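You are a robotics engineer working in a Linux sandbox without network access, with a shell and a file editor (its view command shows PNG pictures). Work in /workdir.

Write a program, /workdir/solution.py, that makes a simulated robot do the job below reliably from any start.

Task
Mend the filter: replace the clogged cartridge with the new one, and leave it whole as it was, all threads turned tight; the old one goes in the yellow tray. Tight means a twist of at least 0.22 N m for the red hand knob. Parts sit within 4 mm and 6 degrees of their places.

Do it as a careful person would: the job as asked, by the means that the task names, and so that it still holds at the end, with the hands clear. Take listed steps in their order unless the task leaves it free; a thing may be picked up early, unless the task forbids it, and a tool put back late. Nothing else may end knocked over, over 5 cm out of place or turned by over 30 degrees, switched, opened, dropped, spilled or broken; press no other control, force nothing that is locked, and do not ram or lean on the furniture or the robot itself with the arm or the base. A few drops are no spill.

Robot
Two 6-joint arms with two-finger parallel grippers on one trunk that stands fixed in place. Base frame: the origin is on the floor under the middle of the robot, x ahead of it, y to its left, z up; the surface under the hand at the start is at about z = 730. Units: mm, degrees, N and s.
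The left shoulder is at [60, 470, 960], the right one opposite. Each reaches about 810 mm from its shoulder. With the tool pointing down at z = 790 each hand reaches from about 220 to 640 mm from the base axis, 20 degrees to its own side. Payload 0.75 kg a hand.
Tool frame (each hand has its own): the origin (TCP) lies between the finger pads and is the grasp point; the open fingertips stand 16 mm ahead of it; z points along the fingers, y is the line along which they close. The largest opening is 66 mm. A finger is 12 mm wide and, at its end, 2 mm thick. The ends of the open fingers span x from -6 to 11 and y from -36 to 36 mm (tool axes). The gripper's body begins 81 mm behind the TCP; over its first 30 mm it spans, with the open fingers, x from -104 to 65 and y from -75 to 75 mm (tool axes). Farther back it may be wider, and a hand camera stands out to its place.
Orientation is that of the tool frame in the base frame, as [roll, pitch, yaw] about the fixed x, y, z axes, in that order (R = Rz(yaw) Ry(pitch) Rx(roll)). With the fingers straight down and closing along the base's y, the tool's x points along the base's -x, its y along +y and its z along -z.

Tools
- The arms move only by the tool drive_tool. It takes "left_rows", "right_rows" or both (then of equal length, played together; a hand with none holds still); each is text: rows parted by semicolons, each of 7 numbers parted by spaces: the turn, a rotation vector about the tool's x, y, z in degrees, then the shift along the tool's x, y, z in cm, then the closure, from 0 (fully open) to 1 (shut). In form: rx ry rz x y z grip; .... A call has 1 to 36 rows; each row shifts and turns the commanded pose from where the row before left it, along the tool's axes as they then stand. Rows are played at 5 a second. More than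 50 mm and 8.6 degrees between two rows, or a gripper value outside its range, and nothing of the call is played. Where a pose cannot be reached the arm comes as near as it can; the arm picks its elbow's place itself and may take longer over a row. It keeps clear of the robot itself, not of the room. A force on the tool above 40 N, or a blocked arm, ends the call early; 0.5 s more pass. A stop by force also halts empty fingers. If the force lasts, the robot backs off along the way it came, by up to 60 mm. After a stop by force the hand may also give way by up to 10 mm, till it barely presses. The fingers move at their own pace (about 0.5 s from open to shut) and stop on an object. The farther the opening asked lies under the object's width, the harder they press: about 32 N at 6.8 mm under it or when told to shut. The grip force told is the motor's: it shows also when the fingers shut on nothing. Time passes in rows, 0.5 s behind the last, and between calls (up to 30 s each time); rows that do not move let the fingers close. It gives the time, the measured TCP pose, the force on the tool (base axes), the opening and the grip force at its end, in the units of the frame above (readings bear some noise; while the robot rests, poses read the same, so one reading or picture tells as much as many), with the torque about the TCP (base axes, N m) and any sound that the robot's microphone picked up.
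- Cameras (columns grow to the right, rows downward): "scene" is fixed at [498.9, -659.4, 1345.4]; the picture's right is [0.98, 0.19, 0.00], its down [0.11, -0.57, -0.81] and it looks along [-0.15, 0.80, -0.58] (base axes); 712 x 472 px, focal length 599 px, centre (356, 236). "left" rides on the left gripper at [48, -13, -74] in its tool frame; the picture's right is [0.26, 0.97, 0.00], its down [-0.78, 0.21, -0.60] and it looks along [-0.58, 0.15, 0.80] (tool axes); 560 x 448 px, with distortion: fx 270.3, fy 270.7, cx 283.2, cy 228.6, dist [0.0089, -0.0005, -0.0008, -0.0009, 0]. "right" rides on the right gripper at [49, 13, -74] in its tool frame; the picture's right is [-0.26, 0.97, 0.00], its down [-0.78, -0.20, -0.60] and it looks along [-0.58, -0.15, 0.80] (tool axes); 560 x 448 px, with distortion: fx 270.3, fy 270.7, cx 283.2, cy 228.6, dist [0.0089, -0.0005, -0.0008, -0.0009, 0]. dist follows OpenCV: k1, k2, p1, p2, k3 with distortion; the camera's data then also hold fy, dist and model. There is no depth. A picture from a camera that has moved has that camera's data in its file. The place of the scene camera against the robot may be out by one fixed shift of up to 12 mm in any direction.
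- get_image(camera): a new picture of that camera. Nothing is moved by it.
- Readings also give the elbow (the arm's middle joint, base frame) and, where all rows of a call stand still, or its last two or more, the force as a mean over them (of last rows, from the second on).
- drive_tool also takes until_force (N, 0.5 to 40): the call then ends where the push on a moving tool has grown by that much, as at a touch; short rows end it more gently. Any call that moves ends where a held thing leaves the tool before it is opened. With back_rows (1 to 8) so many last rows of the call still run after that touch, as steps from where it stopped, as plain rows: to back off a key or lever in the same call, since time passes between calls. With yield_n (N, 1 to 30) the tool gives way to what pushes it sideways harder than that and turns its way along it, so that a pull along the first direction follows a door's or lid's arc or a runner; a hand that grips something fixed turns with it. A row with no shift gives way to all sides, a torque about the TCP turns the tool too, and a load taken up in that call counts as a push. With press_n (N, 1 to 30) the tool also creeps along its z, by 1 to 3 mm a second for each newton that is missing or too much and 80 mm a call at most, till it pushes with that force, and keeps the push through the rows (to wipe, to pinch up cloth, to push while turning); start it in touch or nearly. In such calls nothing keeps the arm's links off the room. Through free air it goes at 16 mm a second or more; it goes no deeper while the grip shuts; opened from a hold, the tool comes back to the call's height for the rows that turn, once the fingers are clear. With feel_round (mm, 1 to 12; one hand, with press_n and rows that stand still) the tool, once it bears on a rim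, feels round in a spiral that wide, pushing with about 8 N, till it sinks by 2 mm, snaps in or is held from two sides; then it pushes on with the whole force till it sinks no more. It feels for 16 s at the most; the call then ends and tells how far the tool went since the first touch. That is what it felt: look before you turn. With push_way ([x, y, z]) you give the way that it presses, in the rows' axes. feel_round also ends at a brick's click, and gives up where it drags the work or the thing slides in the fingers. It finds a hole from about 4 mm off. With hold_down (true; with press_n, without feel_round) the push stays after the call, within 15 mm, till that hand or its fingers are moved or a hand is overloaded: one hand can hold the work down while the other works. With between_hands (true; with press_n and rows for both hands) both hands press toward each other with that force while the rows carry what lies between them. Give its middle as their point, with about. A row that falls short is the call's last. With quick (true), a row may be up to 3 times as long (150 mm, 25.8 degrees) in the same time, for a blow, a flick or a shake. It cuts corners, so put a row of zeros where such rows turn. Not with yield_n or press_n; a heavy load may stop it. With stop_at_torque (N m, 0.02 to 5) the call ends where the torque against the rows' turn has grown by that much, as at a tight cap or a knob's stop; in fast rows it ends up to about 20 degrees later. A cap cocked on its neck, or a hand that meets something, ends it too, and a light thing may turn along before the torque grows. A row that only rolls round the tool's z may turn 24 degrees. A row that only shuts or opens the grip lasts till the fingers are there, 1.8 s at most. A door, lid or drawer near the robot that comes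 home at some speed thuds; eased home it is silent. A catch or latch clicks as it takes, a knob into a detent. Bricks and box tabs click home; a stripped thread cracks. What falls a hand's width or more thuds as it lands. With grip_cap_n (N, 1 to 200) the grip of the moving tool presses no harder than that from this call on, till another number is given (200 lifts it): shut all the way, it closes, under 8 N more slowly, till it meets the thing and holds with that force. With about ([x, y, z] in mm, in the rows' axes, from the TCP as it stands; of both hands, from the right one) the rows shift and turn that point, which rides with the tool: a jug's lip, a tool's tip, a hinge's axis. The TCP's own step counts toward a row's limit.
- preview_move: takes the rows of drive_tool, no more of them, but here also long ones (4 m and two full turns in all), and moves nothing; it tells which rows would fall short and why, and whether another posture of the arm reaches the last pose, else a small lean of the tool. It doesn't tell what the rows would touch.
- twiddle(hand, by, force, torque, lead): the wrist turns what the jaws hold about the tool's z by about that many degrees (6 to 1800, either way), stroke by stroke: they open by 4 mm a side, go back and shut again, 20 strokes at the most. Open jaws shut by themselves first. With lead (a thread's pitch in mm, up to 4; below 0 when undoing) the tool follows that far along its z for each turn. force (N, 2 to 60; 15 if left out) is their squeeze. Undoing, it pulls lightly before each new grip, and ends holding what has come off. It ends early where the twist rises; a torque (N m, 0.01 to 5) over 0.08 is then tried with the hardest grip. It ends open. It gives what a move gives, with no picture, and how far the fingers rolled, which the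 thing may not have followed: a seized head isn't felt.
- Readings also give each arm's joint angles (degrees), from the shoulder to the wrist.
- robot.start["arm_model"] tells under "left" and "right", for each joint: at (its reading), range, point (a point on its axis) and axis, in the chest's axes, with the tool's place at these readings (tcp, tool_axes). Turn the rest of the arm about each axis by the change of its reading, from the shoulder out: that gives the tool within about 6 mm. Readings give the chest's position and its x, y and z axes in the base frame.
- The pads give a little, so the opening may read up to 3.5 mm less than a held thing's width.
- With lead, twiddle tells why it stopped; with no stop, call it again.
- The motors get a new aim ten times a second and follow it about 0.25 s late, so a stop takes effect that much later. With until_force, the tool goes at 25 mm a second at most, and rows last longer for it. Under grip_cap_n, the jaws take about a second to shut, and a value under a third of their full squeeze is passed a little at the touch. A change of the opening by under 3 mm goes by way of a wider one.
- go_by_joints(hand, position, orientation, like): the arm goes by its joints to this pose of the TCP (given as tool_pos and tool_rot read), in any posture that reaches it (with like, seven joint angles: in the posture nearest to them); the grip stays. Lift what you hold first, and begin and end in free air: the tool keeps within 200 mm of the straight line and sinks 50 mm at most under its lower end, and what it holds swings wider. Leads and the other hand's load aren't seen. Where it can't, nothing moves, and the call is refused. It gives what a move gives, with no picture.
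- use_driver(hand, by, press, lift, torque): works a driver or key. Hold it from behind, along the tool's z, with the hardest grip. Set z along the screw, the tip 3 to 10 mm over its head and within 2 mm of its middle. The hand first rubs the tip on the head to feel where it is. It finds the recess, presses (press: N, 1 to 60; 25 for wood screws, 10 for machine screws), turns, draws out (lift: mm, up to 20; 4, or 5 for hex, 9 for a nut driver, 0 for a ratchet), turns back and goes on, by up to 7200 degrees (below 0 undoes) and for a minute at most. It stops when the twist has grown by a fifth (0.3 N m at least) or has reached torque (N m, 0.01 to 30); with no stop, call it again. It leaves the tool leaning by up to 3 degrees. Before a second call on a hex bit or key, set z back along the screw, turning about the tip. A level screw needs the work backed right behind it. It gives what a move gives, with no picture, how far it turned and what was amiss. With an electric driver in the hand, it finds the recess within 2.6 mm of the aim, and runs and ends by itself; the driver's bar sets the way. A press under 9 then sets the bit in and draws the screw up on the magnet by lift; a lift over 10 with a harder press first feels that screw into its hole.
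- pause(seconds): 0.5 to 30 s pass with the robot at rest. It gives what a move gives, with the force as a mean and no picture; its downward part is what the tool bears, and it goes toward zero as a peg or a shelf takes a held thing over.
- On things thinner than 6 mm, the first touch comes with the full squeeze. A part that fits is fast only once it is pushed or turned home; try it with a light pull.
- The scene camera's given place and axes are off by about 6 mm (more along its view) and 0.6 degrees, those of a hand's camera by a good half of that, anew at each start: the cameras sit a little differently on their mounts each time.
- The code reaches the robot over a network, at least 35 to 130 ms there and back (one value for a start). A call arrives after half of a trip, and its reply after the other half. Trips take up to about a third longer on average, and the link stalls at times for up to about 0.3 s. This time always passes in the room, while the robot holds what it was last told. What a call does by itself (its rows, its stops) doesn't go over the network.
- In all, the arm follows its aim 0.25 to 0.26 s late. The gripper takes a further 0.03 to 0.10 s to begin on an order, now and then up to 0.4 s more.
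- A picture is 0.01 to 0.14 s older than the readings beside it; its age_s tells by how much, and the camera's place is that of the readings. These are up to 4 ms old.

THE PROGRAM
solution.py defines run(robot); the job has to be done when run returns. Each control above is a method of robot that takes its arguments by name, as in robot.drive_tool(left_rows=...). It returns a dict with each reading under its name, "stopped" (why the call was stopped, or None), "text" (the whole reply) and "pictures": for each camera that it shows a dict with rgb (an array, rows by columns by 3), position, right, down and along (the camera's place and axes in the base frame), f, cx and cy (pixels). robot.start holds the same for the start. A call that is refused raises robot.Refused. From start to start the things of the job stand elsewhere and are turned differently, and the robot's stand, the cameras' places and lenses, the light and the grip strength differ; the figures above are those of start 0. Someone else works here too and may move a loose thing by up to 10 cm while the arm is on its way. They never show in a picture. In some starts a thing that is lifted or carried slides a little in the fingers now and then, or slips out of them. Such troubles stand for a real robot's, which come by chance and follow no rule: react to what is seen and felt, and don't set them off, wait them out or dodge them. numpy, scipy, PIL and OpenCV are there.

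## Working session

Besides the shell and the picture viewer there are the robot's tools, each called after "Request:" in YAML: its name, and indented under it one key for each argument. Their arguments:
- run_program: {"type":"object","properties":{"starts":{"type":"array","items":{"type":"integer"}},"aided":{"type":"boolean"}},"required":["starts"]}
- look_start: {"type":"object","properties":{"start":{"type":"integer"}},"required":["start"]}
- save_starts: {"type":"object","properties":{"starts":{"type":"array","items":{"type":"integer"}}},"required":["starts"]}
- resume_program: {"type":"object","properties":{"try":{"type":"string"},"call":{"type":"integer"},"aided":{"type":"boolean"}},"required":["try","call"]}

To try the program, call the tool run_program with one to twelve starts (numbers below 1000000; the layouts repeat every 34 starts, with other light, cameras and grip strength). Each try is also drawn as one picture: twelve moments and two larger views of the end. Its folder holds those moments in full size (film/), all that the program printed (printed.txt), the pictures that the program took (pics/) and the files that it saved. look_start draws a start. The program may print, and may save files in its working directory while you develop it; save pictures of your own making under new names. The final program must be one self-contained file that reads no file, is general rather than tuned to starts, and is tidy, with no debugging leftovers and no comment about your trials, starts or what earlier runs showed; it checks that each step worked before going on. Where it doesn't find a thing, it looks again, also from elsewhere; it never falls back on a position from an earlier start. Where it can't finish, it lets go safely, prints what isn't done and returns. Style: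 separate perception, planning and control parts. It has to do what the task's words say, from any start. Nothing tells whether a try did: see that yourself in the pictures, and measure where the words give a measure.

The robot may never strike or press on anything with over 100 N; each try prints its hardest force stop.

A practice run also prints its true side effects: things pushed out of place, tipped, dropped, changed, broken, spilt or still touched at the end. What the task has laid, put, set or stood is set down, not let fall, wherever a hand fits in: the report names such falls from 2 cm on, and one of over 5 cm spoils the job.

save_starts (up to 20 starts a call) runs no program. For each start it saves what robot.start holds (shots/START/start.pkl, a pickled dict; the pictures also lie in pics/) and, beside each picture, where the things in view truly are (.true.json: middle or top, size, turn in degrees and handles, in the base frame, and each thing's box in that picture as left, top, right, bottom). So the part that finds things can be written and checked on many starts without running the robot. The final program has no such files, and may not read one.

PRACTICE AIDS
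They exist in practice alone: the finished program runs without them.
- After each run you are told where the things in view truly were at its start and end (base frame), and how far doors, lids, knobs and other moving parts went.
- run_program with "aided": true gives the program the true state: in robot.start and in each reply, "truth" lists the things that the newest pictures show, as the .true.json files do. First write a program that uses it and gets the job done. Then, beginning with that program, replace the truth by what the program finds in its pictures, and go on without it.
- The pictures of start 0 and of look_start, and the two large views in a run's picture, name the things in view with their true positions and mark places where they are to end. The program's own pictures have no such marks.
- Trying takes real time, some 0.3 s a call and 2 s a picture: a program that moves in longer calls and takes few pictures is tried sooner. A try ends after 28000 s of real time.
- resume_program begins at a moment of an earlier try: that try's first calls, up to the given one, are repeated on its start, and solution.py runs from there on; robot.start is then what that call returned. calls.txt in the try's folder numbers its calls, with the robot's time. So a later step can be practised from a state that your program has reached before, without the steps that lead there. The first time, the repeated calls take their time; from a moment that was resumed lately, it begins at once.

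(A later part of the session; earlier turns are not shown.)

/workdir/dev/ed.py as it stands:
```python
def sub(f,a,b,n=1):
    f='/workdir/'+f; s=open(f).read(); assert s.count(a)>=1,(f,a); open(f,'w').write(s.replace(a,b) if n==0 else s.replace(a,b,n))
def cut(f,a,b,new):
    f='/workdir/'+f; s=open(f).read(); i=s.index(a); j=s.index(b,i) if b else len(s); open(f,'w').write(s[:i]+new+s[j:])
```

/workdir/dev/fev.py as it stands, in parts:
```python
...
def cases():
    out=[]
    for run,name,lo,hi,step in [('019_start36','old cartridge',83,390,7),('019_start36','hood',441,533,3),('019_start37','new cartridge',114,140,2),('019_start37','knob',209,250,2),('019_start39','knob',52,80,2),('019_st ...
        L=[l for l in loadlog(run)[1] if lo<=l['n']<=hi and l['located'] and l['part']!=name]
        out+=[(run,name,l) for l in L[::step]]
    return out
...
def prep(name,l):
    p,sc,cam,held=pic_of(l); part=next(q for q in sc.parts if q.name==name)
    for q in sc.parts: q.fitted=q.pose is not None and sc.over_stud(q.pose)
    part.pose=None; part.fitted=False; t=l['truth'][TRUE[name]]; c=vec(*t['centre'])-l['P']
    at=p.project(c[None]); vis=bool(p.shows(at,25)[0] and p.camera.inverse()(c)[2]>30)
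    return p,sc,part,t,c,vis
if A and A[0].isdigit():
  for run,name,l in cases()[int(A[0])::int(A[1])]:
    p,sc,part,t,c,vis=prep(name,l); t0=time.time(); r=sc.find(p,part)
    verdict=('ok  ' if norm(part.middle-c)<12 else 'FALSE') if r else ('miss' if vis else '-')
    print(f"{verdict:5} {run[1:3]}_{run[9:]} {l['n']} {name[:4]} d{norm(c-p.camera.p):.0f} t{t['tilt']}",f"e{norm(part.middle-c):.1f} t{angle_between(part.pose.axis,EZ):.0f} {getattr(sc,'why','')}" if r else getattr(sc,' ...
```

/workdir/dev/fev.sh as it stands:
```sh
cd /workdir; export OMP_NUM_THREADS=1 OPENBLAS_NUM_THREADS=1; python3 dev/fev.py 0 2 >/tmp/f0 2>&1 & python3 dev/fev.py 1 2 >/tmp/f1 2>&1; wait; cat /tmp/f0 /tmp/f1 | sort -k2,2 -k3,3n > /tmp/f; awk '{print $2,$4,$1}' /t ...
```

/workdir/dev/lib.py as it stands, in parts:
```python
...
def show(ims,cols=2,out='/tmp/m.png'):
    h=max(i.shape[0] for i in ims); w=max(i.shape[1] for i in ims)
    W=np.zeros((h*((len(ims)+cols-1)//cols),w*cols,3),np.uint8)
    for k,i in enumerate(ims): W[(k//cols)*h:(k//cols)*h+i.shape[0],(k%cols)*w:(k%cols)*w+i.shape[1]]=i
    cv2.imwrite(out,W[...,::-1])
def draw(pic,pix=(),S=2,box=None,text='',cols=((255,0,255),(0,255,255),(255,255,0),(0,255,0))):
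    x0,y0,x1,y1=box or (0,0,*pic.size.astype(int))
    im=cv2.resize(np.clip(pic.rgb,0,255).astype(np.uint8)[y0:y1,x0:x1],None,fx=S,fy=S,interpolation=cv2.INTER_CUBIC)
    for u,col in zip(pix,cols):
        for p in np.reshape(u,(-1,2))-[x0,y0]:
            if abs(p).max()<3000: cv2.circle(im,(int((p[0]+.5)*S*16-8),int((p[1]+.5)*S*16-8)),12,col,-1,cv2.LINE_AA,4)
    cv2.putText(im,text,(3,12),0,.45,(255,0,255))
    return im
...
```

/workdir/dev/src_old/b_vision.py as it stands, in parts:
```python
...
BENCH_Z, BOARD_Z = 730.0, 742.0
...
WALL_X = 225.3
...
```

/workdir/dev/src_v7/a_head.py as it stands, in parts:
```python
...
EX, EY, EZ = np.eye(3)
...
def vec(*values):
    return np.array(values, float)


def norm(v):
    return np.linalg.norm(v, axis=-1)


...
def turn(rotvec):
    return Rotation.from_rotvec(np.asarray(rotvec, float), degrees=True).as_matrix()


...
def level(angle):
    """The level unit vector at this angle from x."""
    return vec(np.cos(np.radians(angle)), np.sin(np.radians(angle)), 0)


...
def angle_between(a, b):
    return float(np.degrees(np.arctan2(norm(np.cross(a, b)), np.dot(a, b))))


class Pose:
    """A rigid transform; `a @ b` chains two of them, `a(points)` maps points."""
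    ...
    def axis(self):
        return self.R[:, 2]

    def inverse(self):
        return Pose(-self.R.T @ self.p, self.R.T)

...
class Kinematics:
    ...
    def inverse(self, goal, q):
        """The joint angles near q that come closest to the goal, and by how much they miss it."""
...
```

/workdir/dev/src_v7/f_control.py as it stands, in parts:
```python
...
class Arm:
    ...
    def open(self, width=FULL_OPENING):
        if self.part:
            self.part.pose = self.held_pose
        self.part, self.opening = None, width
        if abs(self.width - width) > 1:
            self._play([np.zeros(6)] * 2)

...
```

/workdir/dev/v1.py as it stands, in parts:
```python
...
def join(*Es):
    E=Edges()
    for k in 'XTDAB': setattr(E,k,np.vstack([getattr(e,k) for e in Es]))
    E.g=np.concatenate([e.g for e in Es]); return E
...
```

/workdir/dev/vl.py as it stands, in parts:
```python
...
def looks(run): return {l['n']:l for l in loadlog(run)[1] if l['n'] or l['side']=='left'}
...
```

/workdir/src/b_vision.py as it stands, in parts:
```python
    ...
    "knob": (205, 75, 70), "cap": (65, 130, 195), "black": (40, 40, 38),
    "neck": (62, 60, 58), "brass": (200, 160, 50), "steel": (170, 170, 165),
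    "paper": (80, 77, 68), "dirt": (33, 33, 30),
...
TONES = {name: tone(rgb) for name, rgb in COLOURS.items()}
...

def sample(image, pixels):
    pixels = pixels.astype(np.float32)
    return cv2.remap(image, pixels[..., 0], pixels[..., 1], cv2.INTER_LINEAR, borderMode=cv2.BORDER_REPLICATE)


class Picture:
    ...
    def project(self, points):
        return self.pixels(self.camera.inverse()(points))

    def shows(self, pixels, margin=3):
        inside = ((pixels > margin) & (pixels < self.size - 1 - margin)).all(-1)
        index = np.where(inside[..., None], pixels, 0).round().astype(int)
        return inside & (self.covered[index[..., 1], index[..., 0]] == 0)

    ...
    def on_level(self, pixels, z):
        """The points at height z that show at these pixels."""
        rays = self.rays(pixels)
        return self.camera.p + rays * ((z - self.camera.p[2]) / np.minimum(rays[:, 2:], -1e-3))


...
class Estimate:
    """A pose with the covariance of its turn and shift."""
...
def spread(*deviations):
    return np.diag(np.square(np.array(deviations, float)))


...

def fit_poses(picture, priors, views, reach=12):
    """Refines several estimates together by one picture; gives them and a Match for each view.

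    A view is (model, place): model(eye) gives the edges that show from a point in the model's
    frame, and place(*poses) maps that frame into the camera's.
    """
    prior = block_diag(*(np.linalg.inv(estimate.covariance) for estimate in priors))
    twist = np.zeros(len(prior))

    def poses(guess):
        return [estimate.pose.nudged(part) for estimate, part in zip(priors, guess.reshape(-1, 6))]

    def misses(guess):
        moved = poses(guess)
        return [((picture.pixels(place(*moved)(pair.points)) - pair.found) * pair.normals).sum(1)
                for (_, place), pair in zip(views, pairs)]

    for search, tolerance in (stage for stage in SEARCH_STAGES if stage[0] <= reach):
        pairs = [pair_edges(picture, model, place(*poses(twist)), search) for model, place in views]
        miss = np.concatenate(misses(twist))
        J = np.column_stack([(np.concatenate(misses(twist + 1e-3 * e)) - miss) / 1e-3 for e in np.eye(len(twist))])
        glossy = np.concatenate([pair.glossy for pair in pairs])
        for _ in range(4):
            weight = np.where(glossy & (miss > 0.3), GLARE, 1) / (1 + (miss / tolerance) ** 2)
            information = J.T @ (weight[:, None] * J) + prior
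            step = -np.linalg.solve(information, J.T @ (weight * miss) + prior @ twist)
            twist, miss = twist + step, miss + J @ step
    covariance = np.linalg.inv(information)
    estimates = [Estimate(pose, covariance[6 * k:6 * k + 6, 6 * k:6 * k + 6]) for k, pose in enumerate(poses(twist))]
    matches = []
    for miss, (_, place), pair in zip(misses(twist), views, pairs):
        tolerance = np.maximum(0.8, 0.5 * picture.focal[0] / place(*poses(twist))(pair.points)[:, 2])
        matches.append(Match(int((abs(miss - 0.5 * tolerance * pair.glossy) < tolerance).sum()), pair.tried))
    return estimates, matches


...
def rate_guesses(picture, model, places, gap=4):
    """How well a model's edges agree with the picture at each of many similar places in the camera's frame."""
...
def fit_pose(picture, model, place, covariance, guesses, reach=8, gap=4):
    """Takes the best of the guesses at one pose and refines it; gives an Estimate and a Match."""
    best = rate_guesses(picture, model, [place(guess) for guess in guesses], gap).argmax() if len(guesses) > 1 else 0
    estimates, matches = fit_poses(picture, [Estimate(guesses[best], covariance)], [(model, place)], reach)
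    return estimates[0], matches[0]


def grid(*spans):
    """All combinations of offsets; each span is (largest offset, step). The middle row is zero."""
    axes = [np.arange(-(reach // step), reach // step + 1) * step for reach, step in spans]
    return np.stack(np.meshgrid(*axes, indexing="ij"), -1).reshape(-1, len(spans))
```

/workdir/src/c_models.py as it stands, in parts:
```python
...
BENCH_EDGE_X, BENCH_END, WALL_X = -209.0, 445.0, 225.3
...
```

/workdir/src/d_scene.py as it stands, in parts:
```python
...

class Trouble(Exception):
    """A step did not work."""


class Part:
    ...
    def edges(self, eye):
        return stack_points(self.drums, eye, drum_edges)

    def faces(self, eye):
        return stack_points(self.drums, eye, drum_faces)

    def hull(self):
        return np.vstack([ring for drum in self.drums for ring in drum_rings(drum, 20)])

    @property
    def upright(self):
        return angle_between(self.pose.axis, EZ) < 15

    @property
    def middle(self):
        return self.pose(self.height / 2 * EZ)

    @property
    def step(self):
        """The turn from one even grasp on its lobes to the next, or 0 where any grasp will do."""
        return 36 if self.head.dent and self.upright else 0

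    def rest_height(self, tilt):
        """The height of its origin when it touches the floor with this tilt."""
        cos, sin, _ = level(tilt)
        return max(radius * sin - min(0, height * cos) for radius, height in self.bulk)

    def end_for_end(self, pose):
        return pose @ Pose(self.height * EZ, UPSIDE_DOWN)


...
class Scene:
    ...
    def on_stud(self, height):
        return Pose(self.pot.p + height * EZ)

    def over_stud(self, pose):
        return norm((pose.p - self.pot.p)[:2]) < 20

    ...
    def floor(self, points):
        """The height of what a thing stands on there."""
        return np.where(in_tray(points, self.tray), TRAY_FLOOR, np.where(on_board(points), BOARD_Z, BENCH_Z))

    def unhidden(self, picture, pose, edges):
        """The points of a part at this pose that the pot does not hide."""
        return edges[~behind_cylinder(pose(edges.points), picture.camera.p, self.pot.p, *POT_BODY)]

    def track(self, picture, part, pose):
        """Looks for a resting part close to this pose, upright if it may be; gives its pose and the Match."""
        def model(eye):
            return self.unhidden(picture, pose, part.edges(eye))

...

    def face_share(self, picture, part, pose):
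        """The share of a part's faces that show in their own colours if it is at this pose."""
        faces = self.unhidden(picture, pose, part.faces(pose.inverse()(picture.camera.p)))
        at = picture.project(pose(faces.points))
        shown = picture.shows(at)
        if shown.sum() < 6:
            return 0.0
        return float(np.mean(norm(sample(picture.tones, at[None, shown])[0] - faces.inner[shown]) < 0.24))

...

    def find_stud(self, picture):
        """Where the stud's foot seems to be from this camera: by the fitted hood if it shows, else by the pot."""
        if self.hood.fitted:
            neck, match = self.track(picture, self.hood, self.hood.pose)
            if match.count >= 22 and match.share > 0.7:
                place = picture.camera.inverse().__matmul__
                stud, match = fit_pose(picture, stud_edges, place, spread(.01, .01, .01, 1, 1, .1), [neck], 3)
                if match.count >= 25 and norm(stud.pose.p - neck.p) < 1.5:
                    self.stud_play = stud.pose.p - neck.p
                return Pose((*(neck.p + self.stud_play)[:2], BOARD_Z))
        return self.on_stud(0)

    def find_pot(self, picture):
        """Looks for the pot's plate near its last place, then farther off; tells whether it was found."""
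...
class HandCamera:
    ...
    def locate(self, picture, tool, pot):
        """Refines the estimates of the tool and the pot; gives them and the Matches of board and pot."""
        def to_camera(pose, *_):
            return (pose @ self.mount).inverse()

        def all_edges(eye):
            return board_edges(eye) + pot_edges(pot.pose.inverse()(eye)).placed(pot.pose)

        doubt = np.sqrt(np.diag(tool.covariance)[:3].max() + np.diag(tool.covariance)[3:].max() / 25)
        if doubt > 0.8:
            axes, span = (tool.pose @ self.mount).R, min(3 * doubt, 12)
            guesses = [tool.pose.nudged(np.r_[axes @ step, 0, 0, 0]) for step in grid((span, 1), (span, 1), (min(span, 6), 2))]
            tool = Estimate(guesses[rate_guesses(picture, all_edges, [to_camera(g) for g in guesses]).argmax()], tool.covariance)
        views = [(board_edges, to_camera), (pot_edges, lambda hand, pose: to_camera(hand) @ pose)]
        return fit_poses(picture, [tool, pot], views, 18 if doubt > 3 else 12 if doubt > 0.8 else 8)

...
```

View /tmp/m.png

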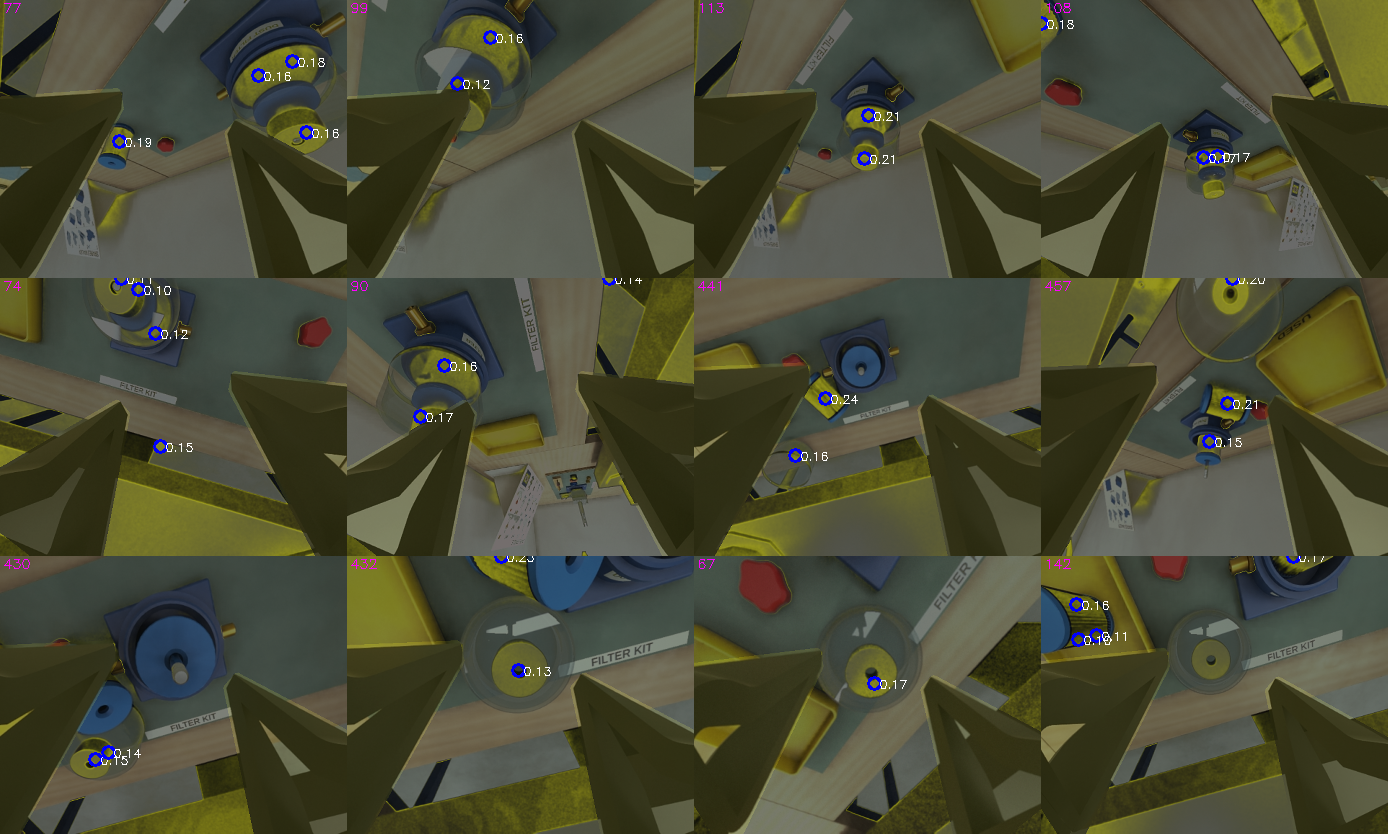

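```bash
cd /workdir; python3 - <<'E'
exec(open('/workdir/dev/ed.py').read())
sub('src/b_vision.py','"neck": (62, 60, 58)','"neck": (65, 64, 62)')
sub('src/b_vision.py','''def sample(image''','''def alike(tones, wanted):
    """Whether tones are the wanted ones; a grey has to be met more closely than a strong colour."""
    off = tones - wanted
    return np.hypot(off[..., 0] / 0.25, norm(off[..., 1:]) / (0.08 + 0.3 * norm(wanted[..., 1:]))) < 1


def sample(image''')
sub('src/b_vision.py','''def fit_poses(picture, priors, views, reach=12):
    """Refines several estimates together by one picture; gives them and a Match for each view.

    A view is (model, place): model(eye) gives the edges that show from a point in the model's
    frame, and place(*poses) maps that frame into the camera's.''','''def fit_poses(priors, views, reach=12):
    """Refines several estimates together; gives them and a Match for each view.

    A view is (picture, model, place): model(eye) gives the edges that show from a point in the
    model's frame, and place(*poses) maps that frame into the camera's.''')
sub('src/b_vision.py','for (_, place), pair in zip(views, pairs)]','for (picture, _, place), pair in zip(views, pairs)]')
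sub('src/b_vision.py','search) for model, place in views]','search) for picture, model, place in views]')
sub('src/b_vision.py','for miss, (_, place), pair in','for miss, (picture, _, place), pair in')
sub('src/b_vision.py','fit_poses(picture, [Estimate(guesses[best], covariance)], [(model, place)], reach)','fit_poses([Estimate(guesses[best], covariance)], [(picture, model, place)], reach)')
sub('src/d_scene.py','''[(board_edges, to_camera), (pot_edges, lambda hand, pose: to_camera(hand) @ pose)]
        return fit_poses(picture, [tool''','''[(picture, board_edges, to_camera), (picture, pot_edges, lambda hand, pose: to_camera(hand) @ pose)]
        return fit_poses([tool''')
cut('src/d_scene.py','    def face_share(self','    def find_stud','''    def quality(self, picture, part, pose, match):
        """How well both the outline and the colours of a part at this pose agree with the picture, from 0 to 1."""
        return min(match.share, 1) * self.face_share(picture, part, pose)

    def face_share(self, picture, part, pose):
        """The share of a part's faces that show in their own colours if it is at this pose."""
        faces = self.unhidden(picture, pose, part.faces(pose.inverse()(picture.camera.p)))
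        at = picture.project(pose(faces.points))
        shown = picture.shows(at)
        return np.mean(alike(sample(picture.tones, at[None, shown])[0], faces.inner[shown])) if shown.sum() > 5 else 0

    def patches(self, picture, part):
        """The middle pixels of the largest patches in the colour of a part's head that no other part explains."""
        mask = (alike(picture.tones, TONES[part.head.colour]) & (picture.covered == 0)).astype(np.uint8)
        for other in self.parts:
            if other is not part and other.pose is not None and other.head.colour == part.head.colour:
                cv2.fillConvexPoly(mask, picture.hull((picture.camera.inverse() @ other.pose)(other.hull())), 0)
        mask = cv2.morphologyEx(mask, cv2.MORPH_OPEN, np.ones((3, 3), np.uint8))
        _, _, stats, centres = cv2.connectedComponentsWithStats(mask)
        spots = picture.on_level(centres, BOARD_Z + part.height)
        likely = (stats[:, 4] > 50) & (spots[:, 0] > BENCH_EDGE_X - 40) & (norm(spots - picture.camera.p) < 700)
        return [centres[k] for k in np.argsort(-stats[:, 4]) if k and likely[k]][:6]

    def poses_at(self, picture, part, pixel, tilt, heights):
        """The two likeliest poses with this tilt for a part whose head shows at a pixel.

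        heights: of the part's origin over the floor; all but the first two count only on the pot.
        """
        head, to_camera, rated = (part.head.low + part.head.high) / 2 * EZ, picture.camera.inverse(), []
        for heading in np.linspace(0, 360, int(23.5 * level(tilt)[1]) + 1, endpoint=False):
            R = turn(heading * EZ) @ turn(tilt * EY)
            for k, rise in enumerate(np.add(heights, (R @ head)[2])):
                spot = picture.on_level([pixel], self.floor(picture.on_level([pixel], BOARD_Z + rise)[0]) + rise)[0]
                if BENCH_EDGE_X < spot[0] < WALL_X and (k < 2 or norm((spot - self.pot.p)[:2]) < 70):
                    poses = [Pose(spot - R @ head + (*step, 0), R) for step in grid((12, 4), (12, 4))]
                    rates = rate_guesses(picture, part.edges, [to_camera @ pose for pose in poses], 3)
                    if rates.max() > 10:
                        pose = poses[rates.argmax()]
                        rated.append((rates.max() * self.face_share(picture, part, pose), pose))
        return [pose for rate, pose in sorted(rated, key=lambda entry: -entry[0])[:2] if rate > 7]

    def sightings(self, picture, part, leaning):
        """The poses, anywhere in the picture, at which a part may lie flat or lean; the likeliest first."""
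        rests = [(tilt, [height]) for tilt, height in part.rests]
        if leaning:
            tilts = range(0, 91 if part.reversible else 181, 18)
            rests += [(tilt, part.rest_height(tilt) + np.arange(0, 120, 13)) for tilt in tilts]
            rests += [(180 - tilt, part.rest_height(180 - tilt) + vec(0, 13)) for tilt in tilts[3:-1] if part.reversible]
        others, found = [other.middle for other in self.parts if other is not part and other.pose], []
        for pixel, rest in product(self.patches(picture, part), rests):
            for guess in self.poses_at(picture, part, pixel, *rest):
                pose, match = self.track(picture, part, guess)
                quality = self.quality(picture, part, pose, match)
                if match.count >= 28 and quality > 0.5 and all(norm(part.middle_at(pose) - other) > 25 for other in others):
                    found.append(Sighting(match.count * quality, quality, pose))
        return sorted(found, key=lambda sighting: -sighting.score)

    def confirm(self, pictures, part, guesses):
        """Fits a part to two pictures at once, whose cameras may disagree a little; tells whether it fits both."""
        best = Sighting(0, 0, None)
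        for guess in guesses:
            places = (lambda pose, slip: slip @ pose, lambda pose, slip: pose)
            views = [(picture, lambda eye, picture=picture: self.unhidden(picture, guess, part.edges(eye)),
                      lambda *poses, picture=picture, place=place: picture.camera.inverse() @ place(*poses))
                     for picture, place in zip(pictures, places)]
            priors = [Estimate(guess, spread(10, 10, 10, 8, 8, 8)), Estimate(Pose(), spread(*[1e-3] * 3, *[1.5] * 3))]
            (pose, _), matches = fit_poses(priors, views, 18)
            qualities = [self.quality(picture, part, pose.pose, match) for picture, match in zip(pictures, matches)]
            score = sum(match.count * quality for match, quality in zip(matches, qualities))
            if score > best.score and min(qualities) > 0.45 and min(match.count for match in matches) >= 18:
                best = Sighting(score, min(qualities), pose.pose)
        self.why = f'{best.score:.0f} {best.quality:.2f}'
        return self.note(part, best.pose)

    def note(self, part, pose):
        """Takes a pose, if there is one, as the part's; tells whether there was one.

        Of two like ends the foot is taken to be the lower one, or the one nearer to where the part fell from.
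        """
        if pose is None:
            return False
        if part.reversible:
            lay = part.pose and abs(part.pose.axis[2]) < 0.5
            top = part.pose.axis if lay else part.middle_at(pose) - (part.pose or self.pot).p
            if (pose.axis[2] if abs(pose.axis[2]) > 0.3 else top[:2] @ pose.axis[:2]) < 0:
                pose = part.end_for_end(pose)
        part.pose = pose
        part.fitted = self.over_stud(pose) and part.upright
        return True

    def follow(self, picture, part, guesses=()):
        """Looks for a part at the guesses and where it was; notes its pose and tells whether it was found."""
        for guess in filter(None, [*guesses, part.pose]):
            pose, match = self.track(picture, part, guess)
            if match.count >= 22 and match.share > 0.6:
                return self.note(part, pose)
        return False

    def find(self, picture, part):
        """Like follow, but also looks on the stud, and then anywhere that the part lies flat in plain view."""
        if self.follow(picture, part):
            return True
        if part.pose and self.over_stud(part.pose):
            self.find_pot(picture)
            if self.follow(picture, part, [self.on_stud(part.seat + rise) for rise in (0, 7, 14)]):
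                return True
        best = next(iter(self.sightings(picture, part, False)), None)
        return bool(best) and best.quality > 0.75 and self.note(part, best.pose)

''')
sub('src/d_scene.py','''    @property
    def middle(self):
        return self.pose(self.height / 2 * EZ)
''','''    @property
    def middle(self):
        return self.middle_at(self.pose)

    def middle_at(self, pose):
        return pose(self.height / 2 * EZ)
''')
sub('src/d_scene.py','''class Trouble(''','''Sighting = namedtuple("Sighting", "score quality pose")


class Trouble(''')
s=open('dev/fev.py').read()
s=s[:s.index('if A and A[0]')]+'''if A and A[0].isdigit():
  prev={}
  C=cases(); groups=sorted({c[:2] for c in C})
  for run,name,l in [c for c in C if groups.index(c[:2])%int(A[1])==int(A[0])]:
    p,sc,part,t,c,vis=prep(name,l); t0=time.time(); r=sc.find(p,part)
    d=lambda pose: f"e{norm(part.middle_at(pose)-c):.1f} t{angle_between(pose.axis,EZ):.0f}"
    verdict=('ok  ' if norm(part.middle-c)<12 else 'FALSE') if r else ('miss' if vis else '-'); txt=d(part.pose) if r else ''
    S=sc.sightings(p,part,True); txt+=' | '+' '.join(f"[{s.score:.0f} {s.quality:.2f} {d(s.pose)}]" for s in S[:2])
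    k=(run,name,tuple(c.round(-1)))
    if S and k in prev and angle_between(prev[k][0].camera.p-c,p.camera.p-c)>15:
        part.pose=None; r2=sc.confirm([prev[k][0],p],part,[s.pose for s in S[:5]+prev[k][1][:5]]); txt+=f" | 2v {r2 and d(part.pose)} {sc.why}"
    if S and vis: prev[k]=(p,S)
    print(f"{verdict:5} {run[1:3]}_{run[9:]} {l['n']} {name[:4]} d{norm(c-p.camera.p):.0f} t{t['tilt']}",txt,f"{time.time()-t0:.1f}s",flush=True)
'''
open('dev/fev.py','w').write(s)
E
time bash dev/fev.sh; grep -v "^-.*|  [0-9.]*s$" /tmp/f | cut -c1-150
```

```text
16_17 new  ok:1
16_23 knob  -:1 miss:2
16_23 new  ok:2
19_36 hood  -:14 miss:1
19_36 old  -:10 miss:11
19_37 knob  miss:4 ok:2
19_37 new  miss:3 ok:4
19_39 knob  -:3 ok:2
19_39 new  -:9 miss:1
19_40 hood  -:8 miss:10
-     19_36 83 old  d237 t41  | [35 0.89 e3.5 t38] [29 0.92 e3.1 t132] 2.5s
-     19_36 284 old  d246 t41  | [36 1.00 e9.1 t135] [30 1.00 e4.7 t137] | 2v e2.3 t41 103 0.86 1.4s
-     19_36 360 old  d246 t41  | [47 1.00 e8.2 t40] [45 1.00 e7.4 t39] | 2v e7.6 t40 92 0.77 2.8s
-     19_36 447 hood d319 t180  | [16 0.54 e256.5 t1] | 2v False 0 0.00 4.7s
-     19_36 522 hood d695 t180  | [18 0.60 e866.7 t26] [17 0.59 e887.1 t26] | 2v False 0 0.00 1.2s
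-     19_40 81 hood d280 t7  | [30 0.92 e47.8 t163] [28 0.89 e32.0 t12] | 2v e57.1 t167 51 0.72 5.6s
-     19_40 130 hood d473 t7  | [18 0.60 e329.8 t20] [18 0.60 e329.5 t20] | 2v False 0 0.00 1.1s
-     19_40 139 hood d253 t7  | [24 0.58 e262.3 t0] [24 0.58 e262.3 t0] | 2v False 0 0.00 5.6s
ok    16_17 108 new  d440 t90 e1.3 t92 | [41 0.96 e1.3 t88] [41 0.96 e5.9 t88] 1.3s
ok    16_23 116 new  d321 t0 e1.0 t0 | [73 1.00 e2.0 t1] [60 1.00 e1.0 t0] 1.5s
ok    16_23 120 new  d125 t0 e1.0 t0 | [61 0.91 e1.0 t0] [61 0.91 e1.0 t0] | 2v e1.1 t0 118 0.89 1.6s
ok    19_37 114 new  d159 t13 e2.0 t14 | [59 0.80 e1.9 t14] [56 0.77 e2.0 t14] 1.4s
ok    19_37 119 new  d279 t13 e1.6 t14 | [92 0.95 e1.3 t14] [89 0.93 e1.4 t14] | 2v e1.7 t14 136 0.79 2.1s
ok    19_37 131 new  d282 t13 e1.6 t13 | [85 0.91 e1.4 t14] [82 0.89 e1.6 t13] | 2v e2.1 t13 96 0.64 2.1s
ok    19_37 135 new  d280 t13 e1.6 t14 | [82 0.90 e1.6 t14] [82 0.90 e1.6 t14] 1.7s
ok    19_37 239 knob d108 t90 e2.6 t90 | [40 0.82 e2.6 t90] [38 0.80 e2.6 t90] 1.7s
ok    19_37 250 knob d132 t0 e0.6 t0 | [49 0.90 e0.6 t0] [49 0.90 e0.6 t0] 2.1s
ok    19_39 55 knob d164 t0 e0.6 t0 | [52 0.93 e0.6 t0] [52 0.93 e2.4 t1] 2.1s
ok    19_39 67 knob d206 t0 e1.2 t0 | [43 0.85 e1.2 t0] [43 0.85 e1.2 t0] | 2v e1.4 t3 97 0.88 2.3s
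miss  16_23 59 knob d171 t90  | [42 0.60 e2.4 t90] [41 0.59 e1.4 t90] 1.9s
miss  16_23 71 knob d215 t90  |  1.8s
miss  19_36 99 old  d323 t41  | [66 0.86 e2.7 t40] [63 0.92 e14.0 t127] 1.5s
miss  19_36 134 old  d400 t41  | [34 0.59 e9.3 t41] [33 0.61 e18.0 t137] | 2v e2.7 t41 96 0.56 3.3s
miss  19_36 163 old  d557 t41  | [48 0.74 e140.5 t78] [27 0.51 e19.1 t36] | 2v e0.9 t40 60 0.53 2.4s
miss  19_36 193 old  d318 t41  | [65 0.85 e2.3 t40] [54 0.82 e14.7 t127] | 2v e2.5 t39 89 0.52 1.8s
miss  19_36 208 old  d249 t41  | [39 0.84 e5.7 t40] [29 0.82 e8.6 t132] | 2v e6.5 t40 106 0.79 2.9s
miss  19_36 222 old  d276 t41  | [31 0.59 e1.2 t137] [17 0.61 e46.4 t70] | 2v False 0 0.00 3.0s
miss  19_36 269 old  d318 t41  | [69 0.87 e3.0 t40] [65 0.85 e2.9 t139] | 2v e1.7 t41 95 0.59 1.8s
miss  19_36 298 old  d274 t41  |  2.6s
miss  19_36 328 old  d222 t41  | [66 0.84 e3.1 t40] [63 0.82 e2.8 t40] | 2v e2.4 t40 126 0.79 3.3s
miss  19_36 343 old  d246 t41  | [51 0.87 e1.6 t40] [46 0.78 e0.9 t40] | 2v e0.9 t40 114 0.76 3.8s
miss  19_36 374 old  d275 t41  | [17 0.61 e46.1 t70] | 2v e1.2 t41 64 0.47 2.8s
miss  19_36 441 hood d434 t180  | [42 0.76 e53.6 t89] [33 0.58 e62.0 t88] 5.0s
miss  19_37 123 new  d156 t13  | [60 1.00 e4.6 t15] [58 0.98 e2.3 t15] | 2v e2.0 t14 142 0.89 1.7s
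miss  19_37 127 new  d158 t13  | [47 0.72 e1.4 t13] [46 0.71 e1.4 t13] | 2v e1.4 t13 110 0.79 2.9s
miss  19_37 140 new  d156 t13  | [54 0.95 e5.3 t15] [54 0.95 e16.2 t36] | 2v e2.1 t14 131 0.85 1.7s
miss  19_37 213 knob d301 t156  |  4.8s
miss  19_37 217 knob d341 t156  |  0.0s
miss  19_37 222 knob d146 t156  | [70 0.73 e6.2 t156] [59 0.67 e10.0 t161] 2.1s
miss  19_37 234 knob d129 t90  |  2.1s
miss  19_39 133 new  d925 t92  |  0.0s
miss  19_40 77 hood d198 t7  | [21 0.62 e57.4 t175] [21 0.65 e4.2 t18] 7.0s
miss  19_40 90 hood d207 t7  |  7.8s
miss  19_40 94 hood d189 t7  |  11.1s
miss  19_40 99 hood d173 t7  | [20 0.67 e109.2 t53] [18 0.65 e123.7 t71] | 2v e0.4 t7 36 0.49 8.1s
miss  19_40 104 hood d126 t7  | [72 1.00 e57.4 t173] [70 0.99 e0.6 t8] | 2v e0.5 t7 87 0.49 7.1s
miss  19_40 108 hood d339 t7  | [53 0.86 e2.2 t6] [48 0.82 e10.4 t12] | 2v e2.4 t7 127 0.88 6.0s
miss  19_40 113 hood d266 t7  | [53 0.85 e1.8 t6] [53 0.85 e4.9 t10] | 2v e1.5 t7 110 0.86 6.6s
miss  19_40 117 hood d168 t7  | [24 0.65 e1.7 t6] [19 0.55 e56.2 t174] | 2v e1.5 t7 77 0.65 6.0s
miss  19_40 122 hood d184 t7  |  8.3s
miss  19_40 135 hood d369 t7  | [57 0.89 e1.3 t6] [53 0.86 e8.0 t9] | 2v e1.2 t7 77 0.58 6.2s
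real	2m49.478s
user	3m43.011s
sys	0m0.836s
```

```bash
cd /workdir; python3 - <<'E'
exec(open('/workdir/dev/ed.py').read())
cut('src/d_scene.py','''            tilts = range(0, 91''','''        others, found''','''            rests += [(tilt, part.rest_height(tilt) + np.arange(0, 120 if tilt <= 90 else 20, 13)) for tilt in range(0, 181, 18)]
''')
E
cat > /tmp/t.py <<'E'
import sys; sys.argv=['x']
exec(open('/workdir/dev/fev.py').read())
ims=[]
for run,n in (('019_start37',234),('016_start23',59),('019_start37',222),('019_start37',239)):
    l=looks(run)[n]; p,sc,part,t,c,vis=prep('knob',l); out=[]
    for px in sc.patches(p,part):
      for tilt,h in part.rests:
        for g in sc.poses_at(p,part,px,tilt,[h]):
            pose,m=sc.track(p,part,g); out.append((m.count*m.share,pose,m,tilt))
    out.sort(key=lambda e:-e[0]); _,pose,m,tilt=out[0]
    print(n,tilt,m.count,m.tried,sc.face_share(p,part,pose),part.middle_at(pose)-c,angle_between(pose.axis,EZ))
    eye=pose.inverse()(p.camera.p); F=part.faces(eye); at=p.project(pose(F.points)); ok=alike(sample(p.tones,at[None])[0],F.inner)
    print(sample(p.tones,at[None])[0][~ok][:6],TONES['brass'])
    x,y=p.project(c[None])[0].astype(int); box=(max(x-60,0),max(y-60,0),max(x-60,0)+120,max(y-60,0)+120)
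    ims.append(draw(p,[p.project(pose(part.edges(eye).points)),at[ok],at[~ok]],S=2.8,box=box))
show(ims,4)
E
python3 /tmp/t.py
```

```text
234 90 85 132 0.2571428571428571 [0.74 0.84 0.35] 85.72683007740844
[[ 1.56  0.08 -0.85]
 [ 1.57  0.07 -0.85]
 [ 1.57  0.08 -0.86]
 [ 1.57  0.1  -0.89]
 [ 1.58  0.09 -0.85]
 [ 1.56  0.08 -0.82]] [ 1.8   0.21 -1.04]
59 90 60 116 1.0 [ 0.19  0.79 -0.1 ] 90.43095415951048
[] [ 1.8   0.21 -1.04]
222 180 85 132 1.0 [-0.58  5.05  7.36] 163.71151116147053
[] [ 1.8   0.21 -1.04]
239 90 49 60 1.0 [ 2.09  1.29 -0.72] 89.54475091813002
[] [ 1.8   0.21 -1.04]
```

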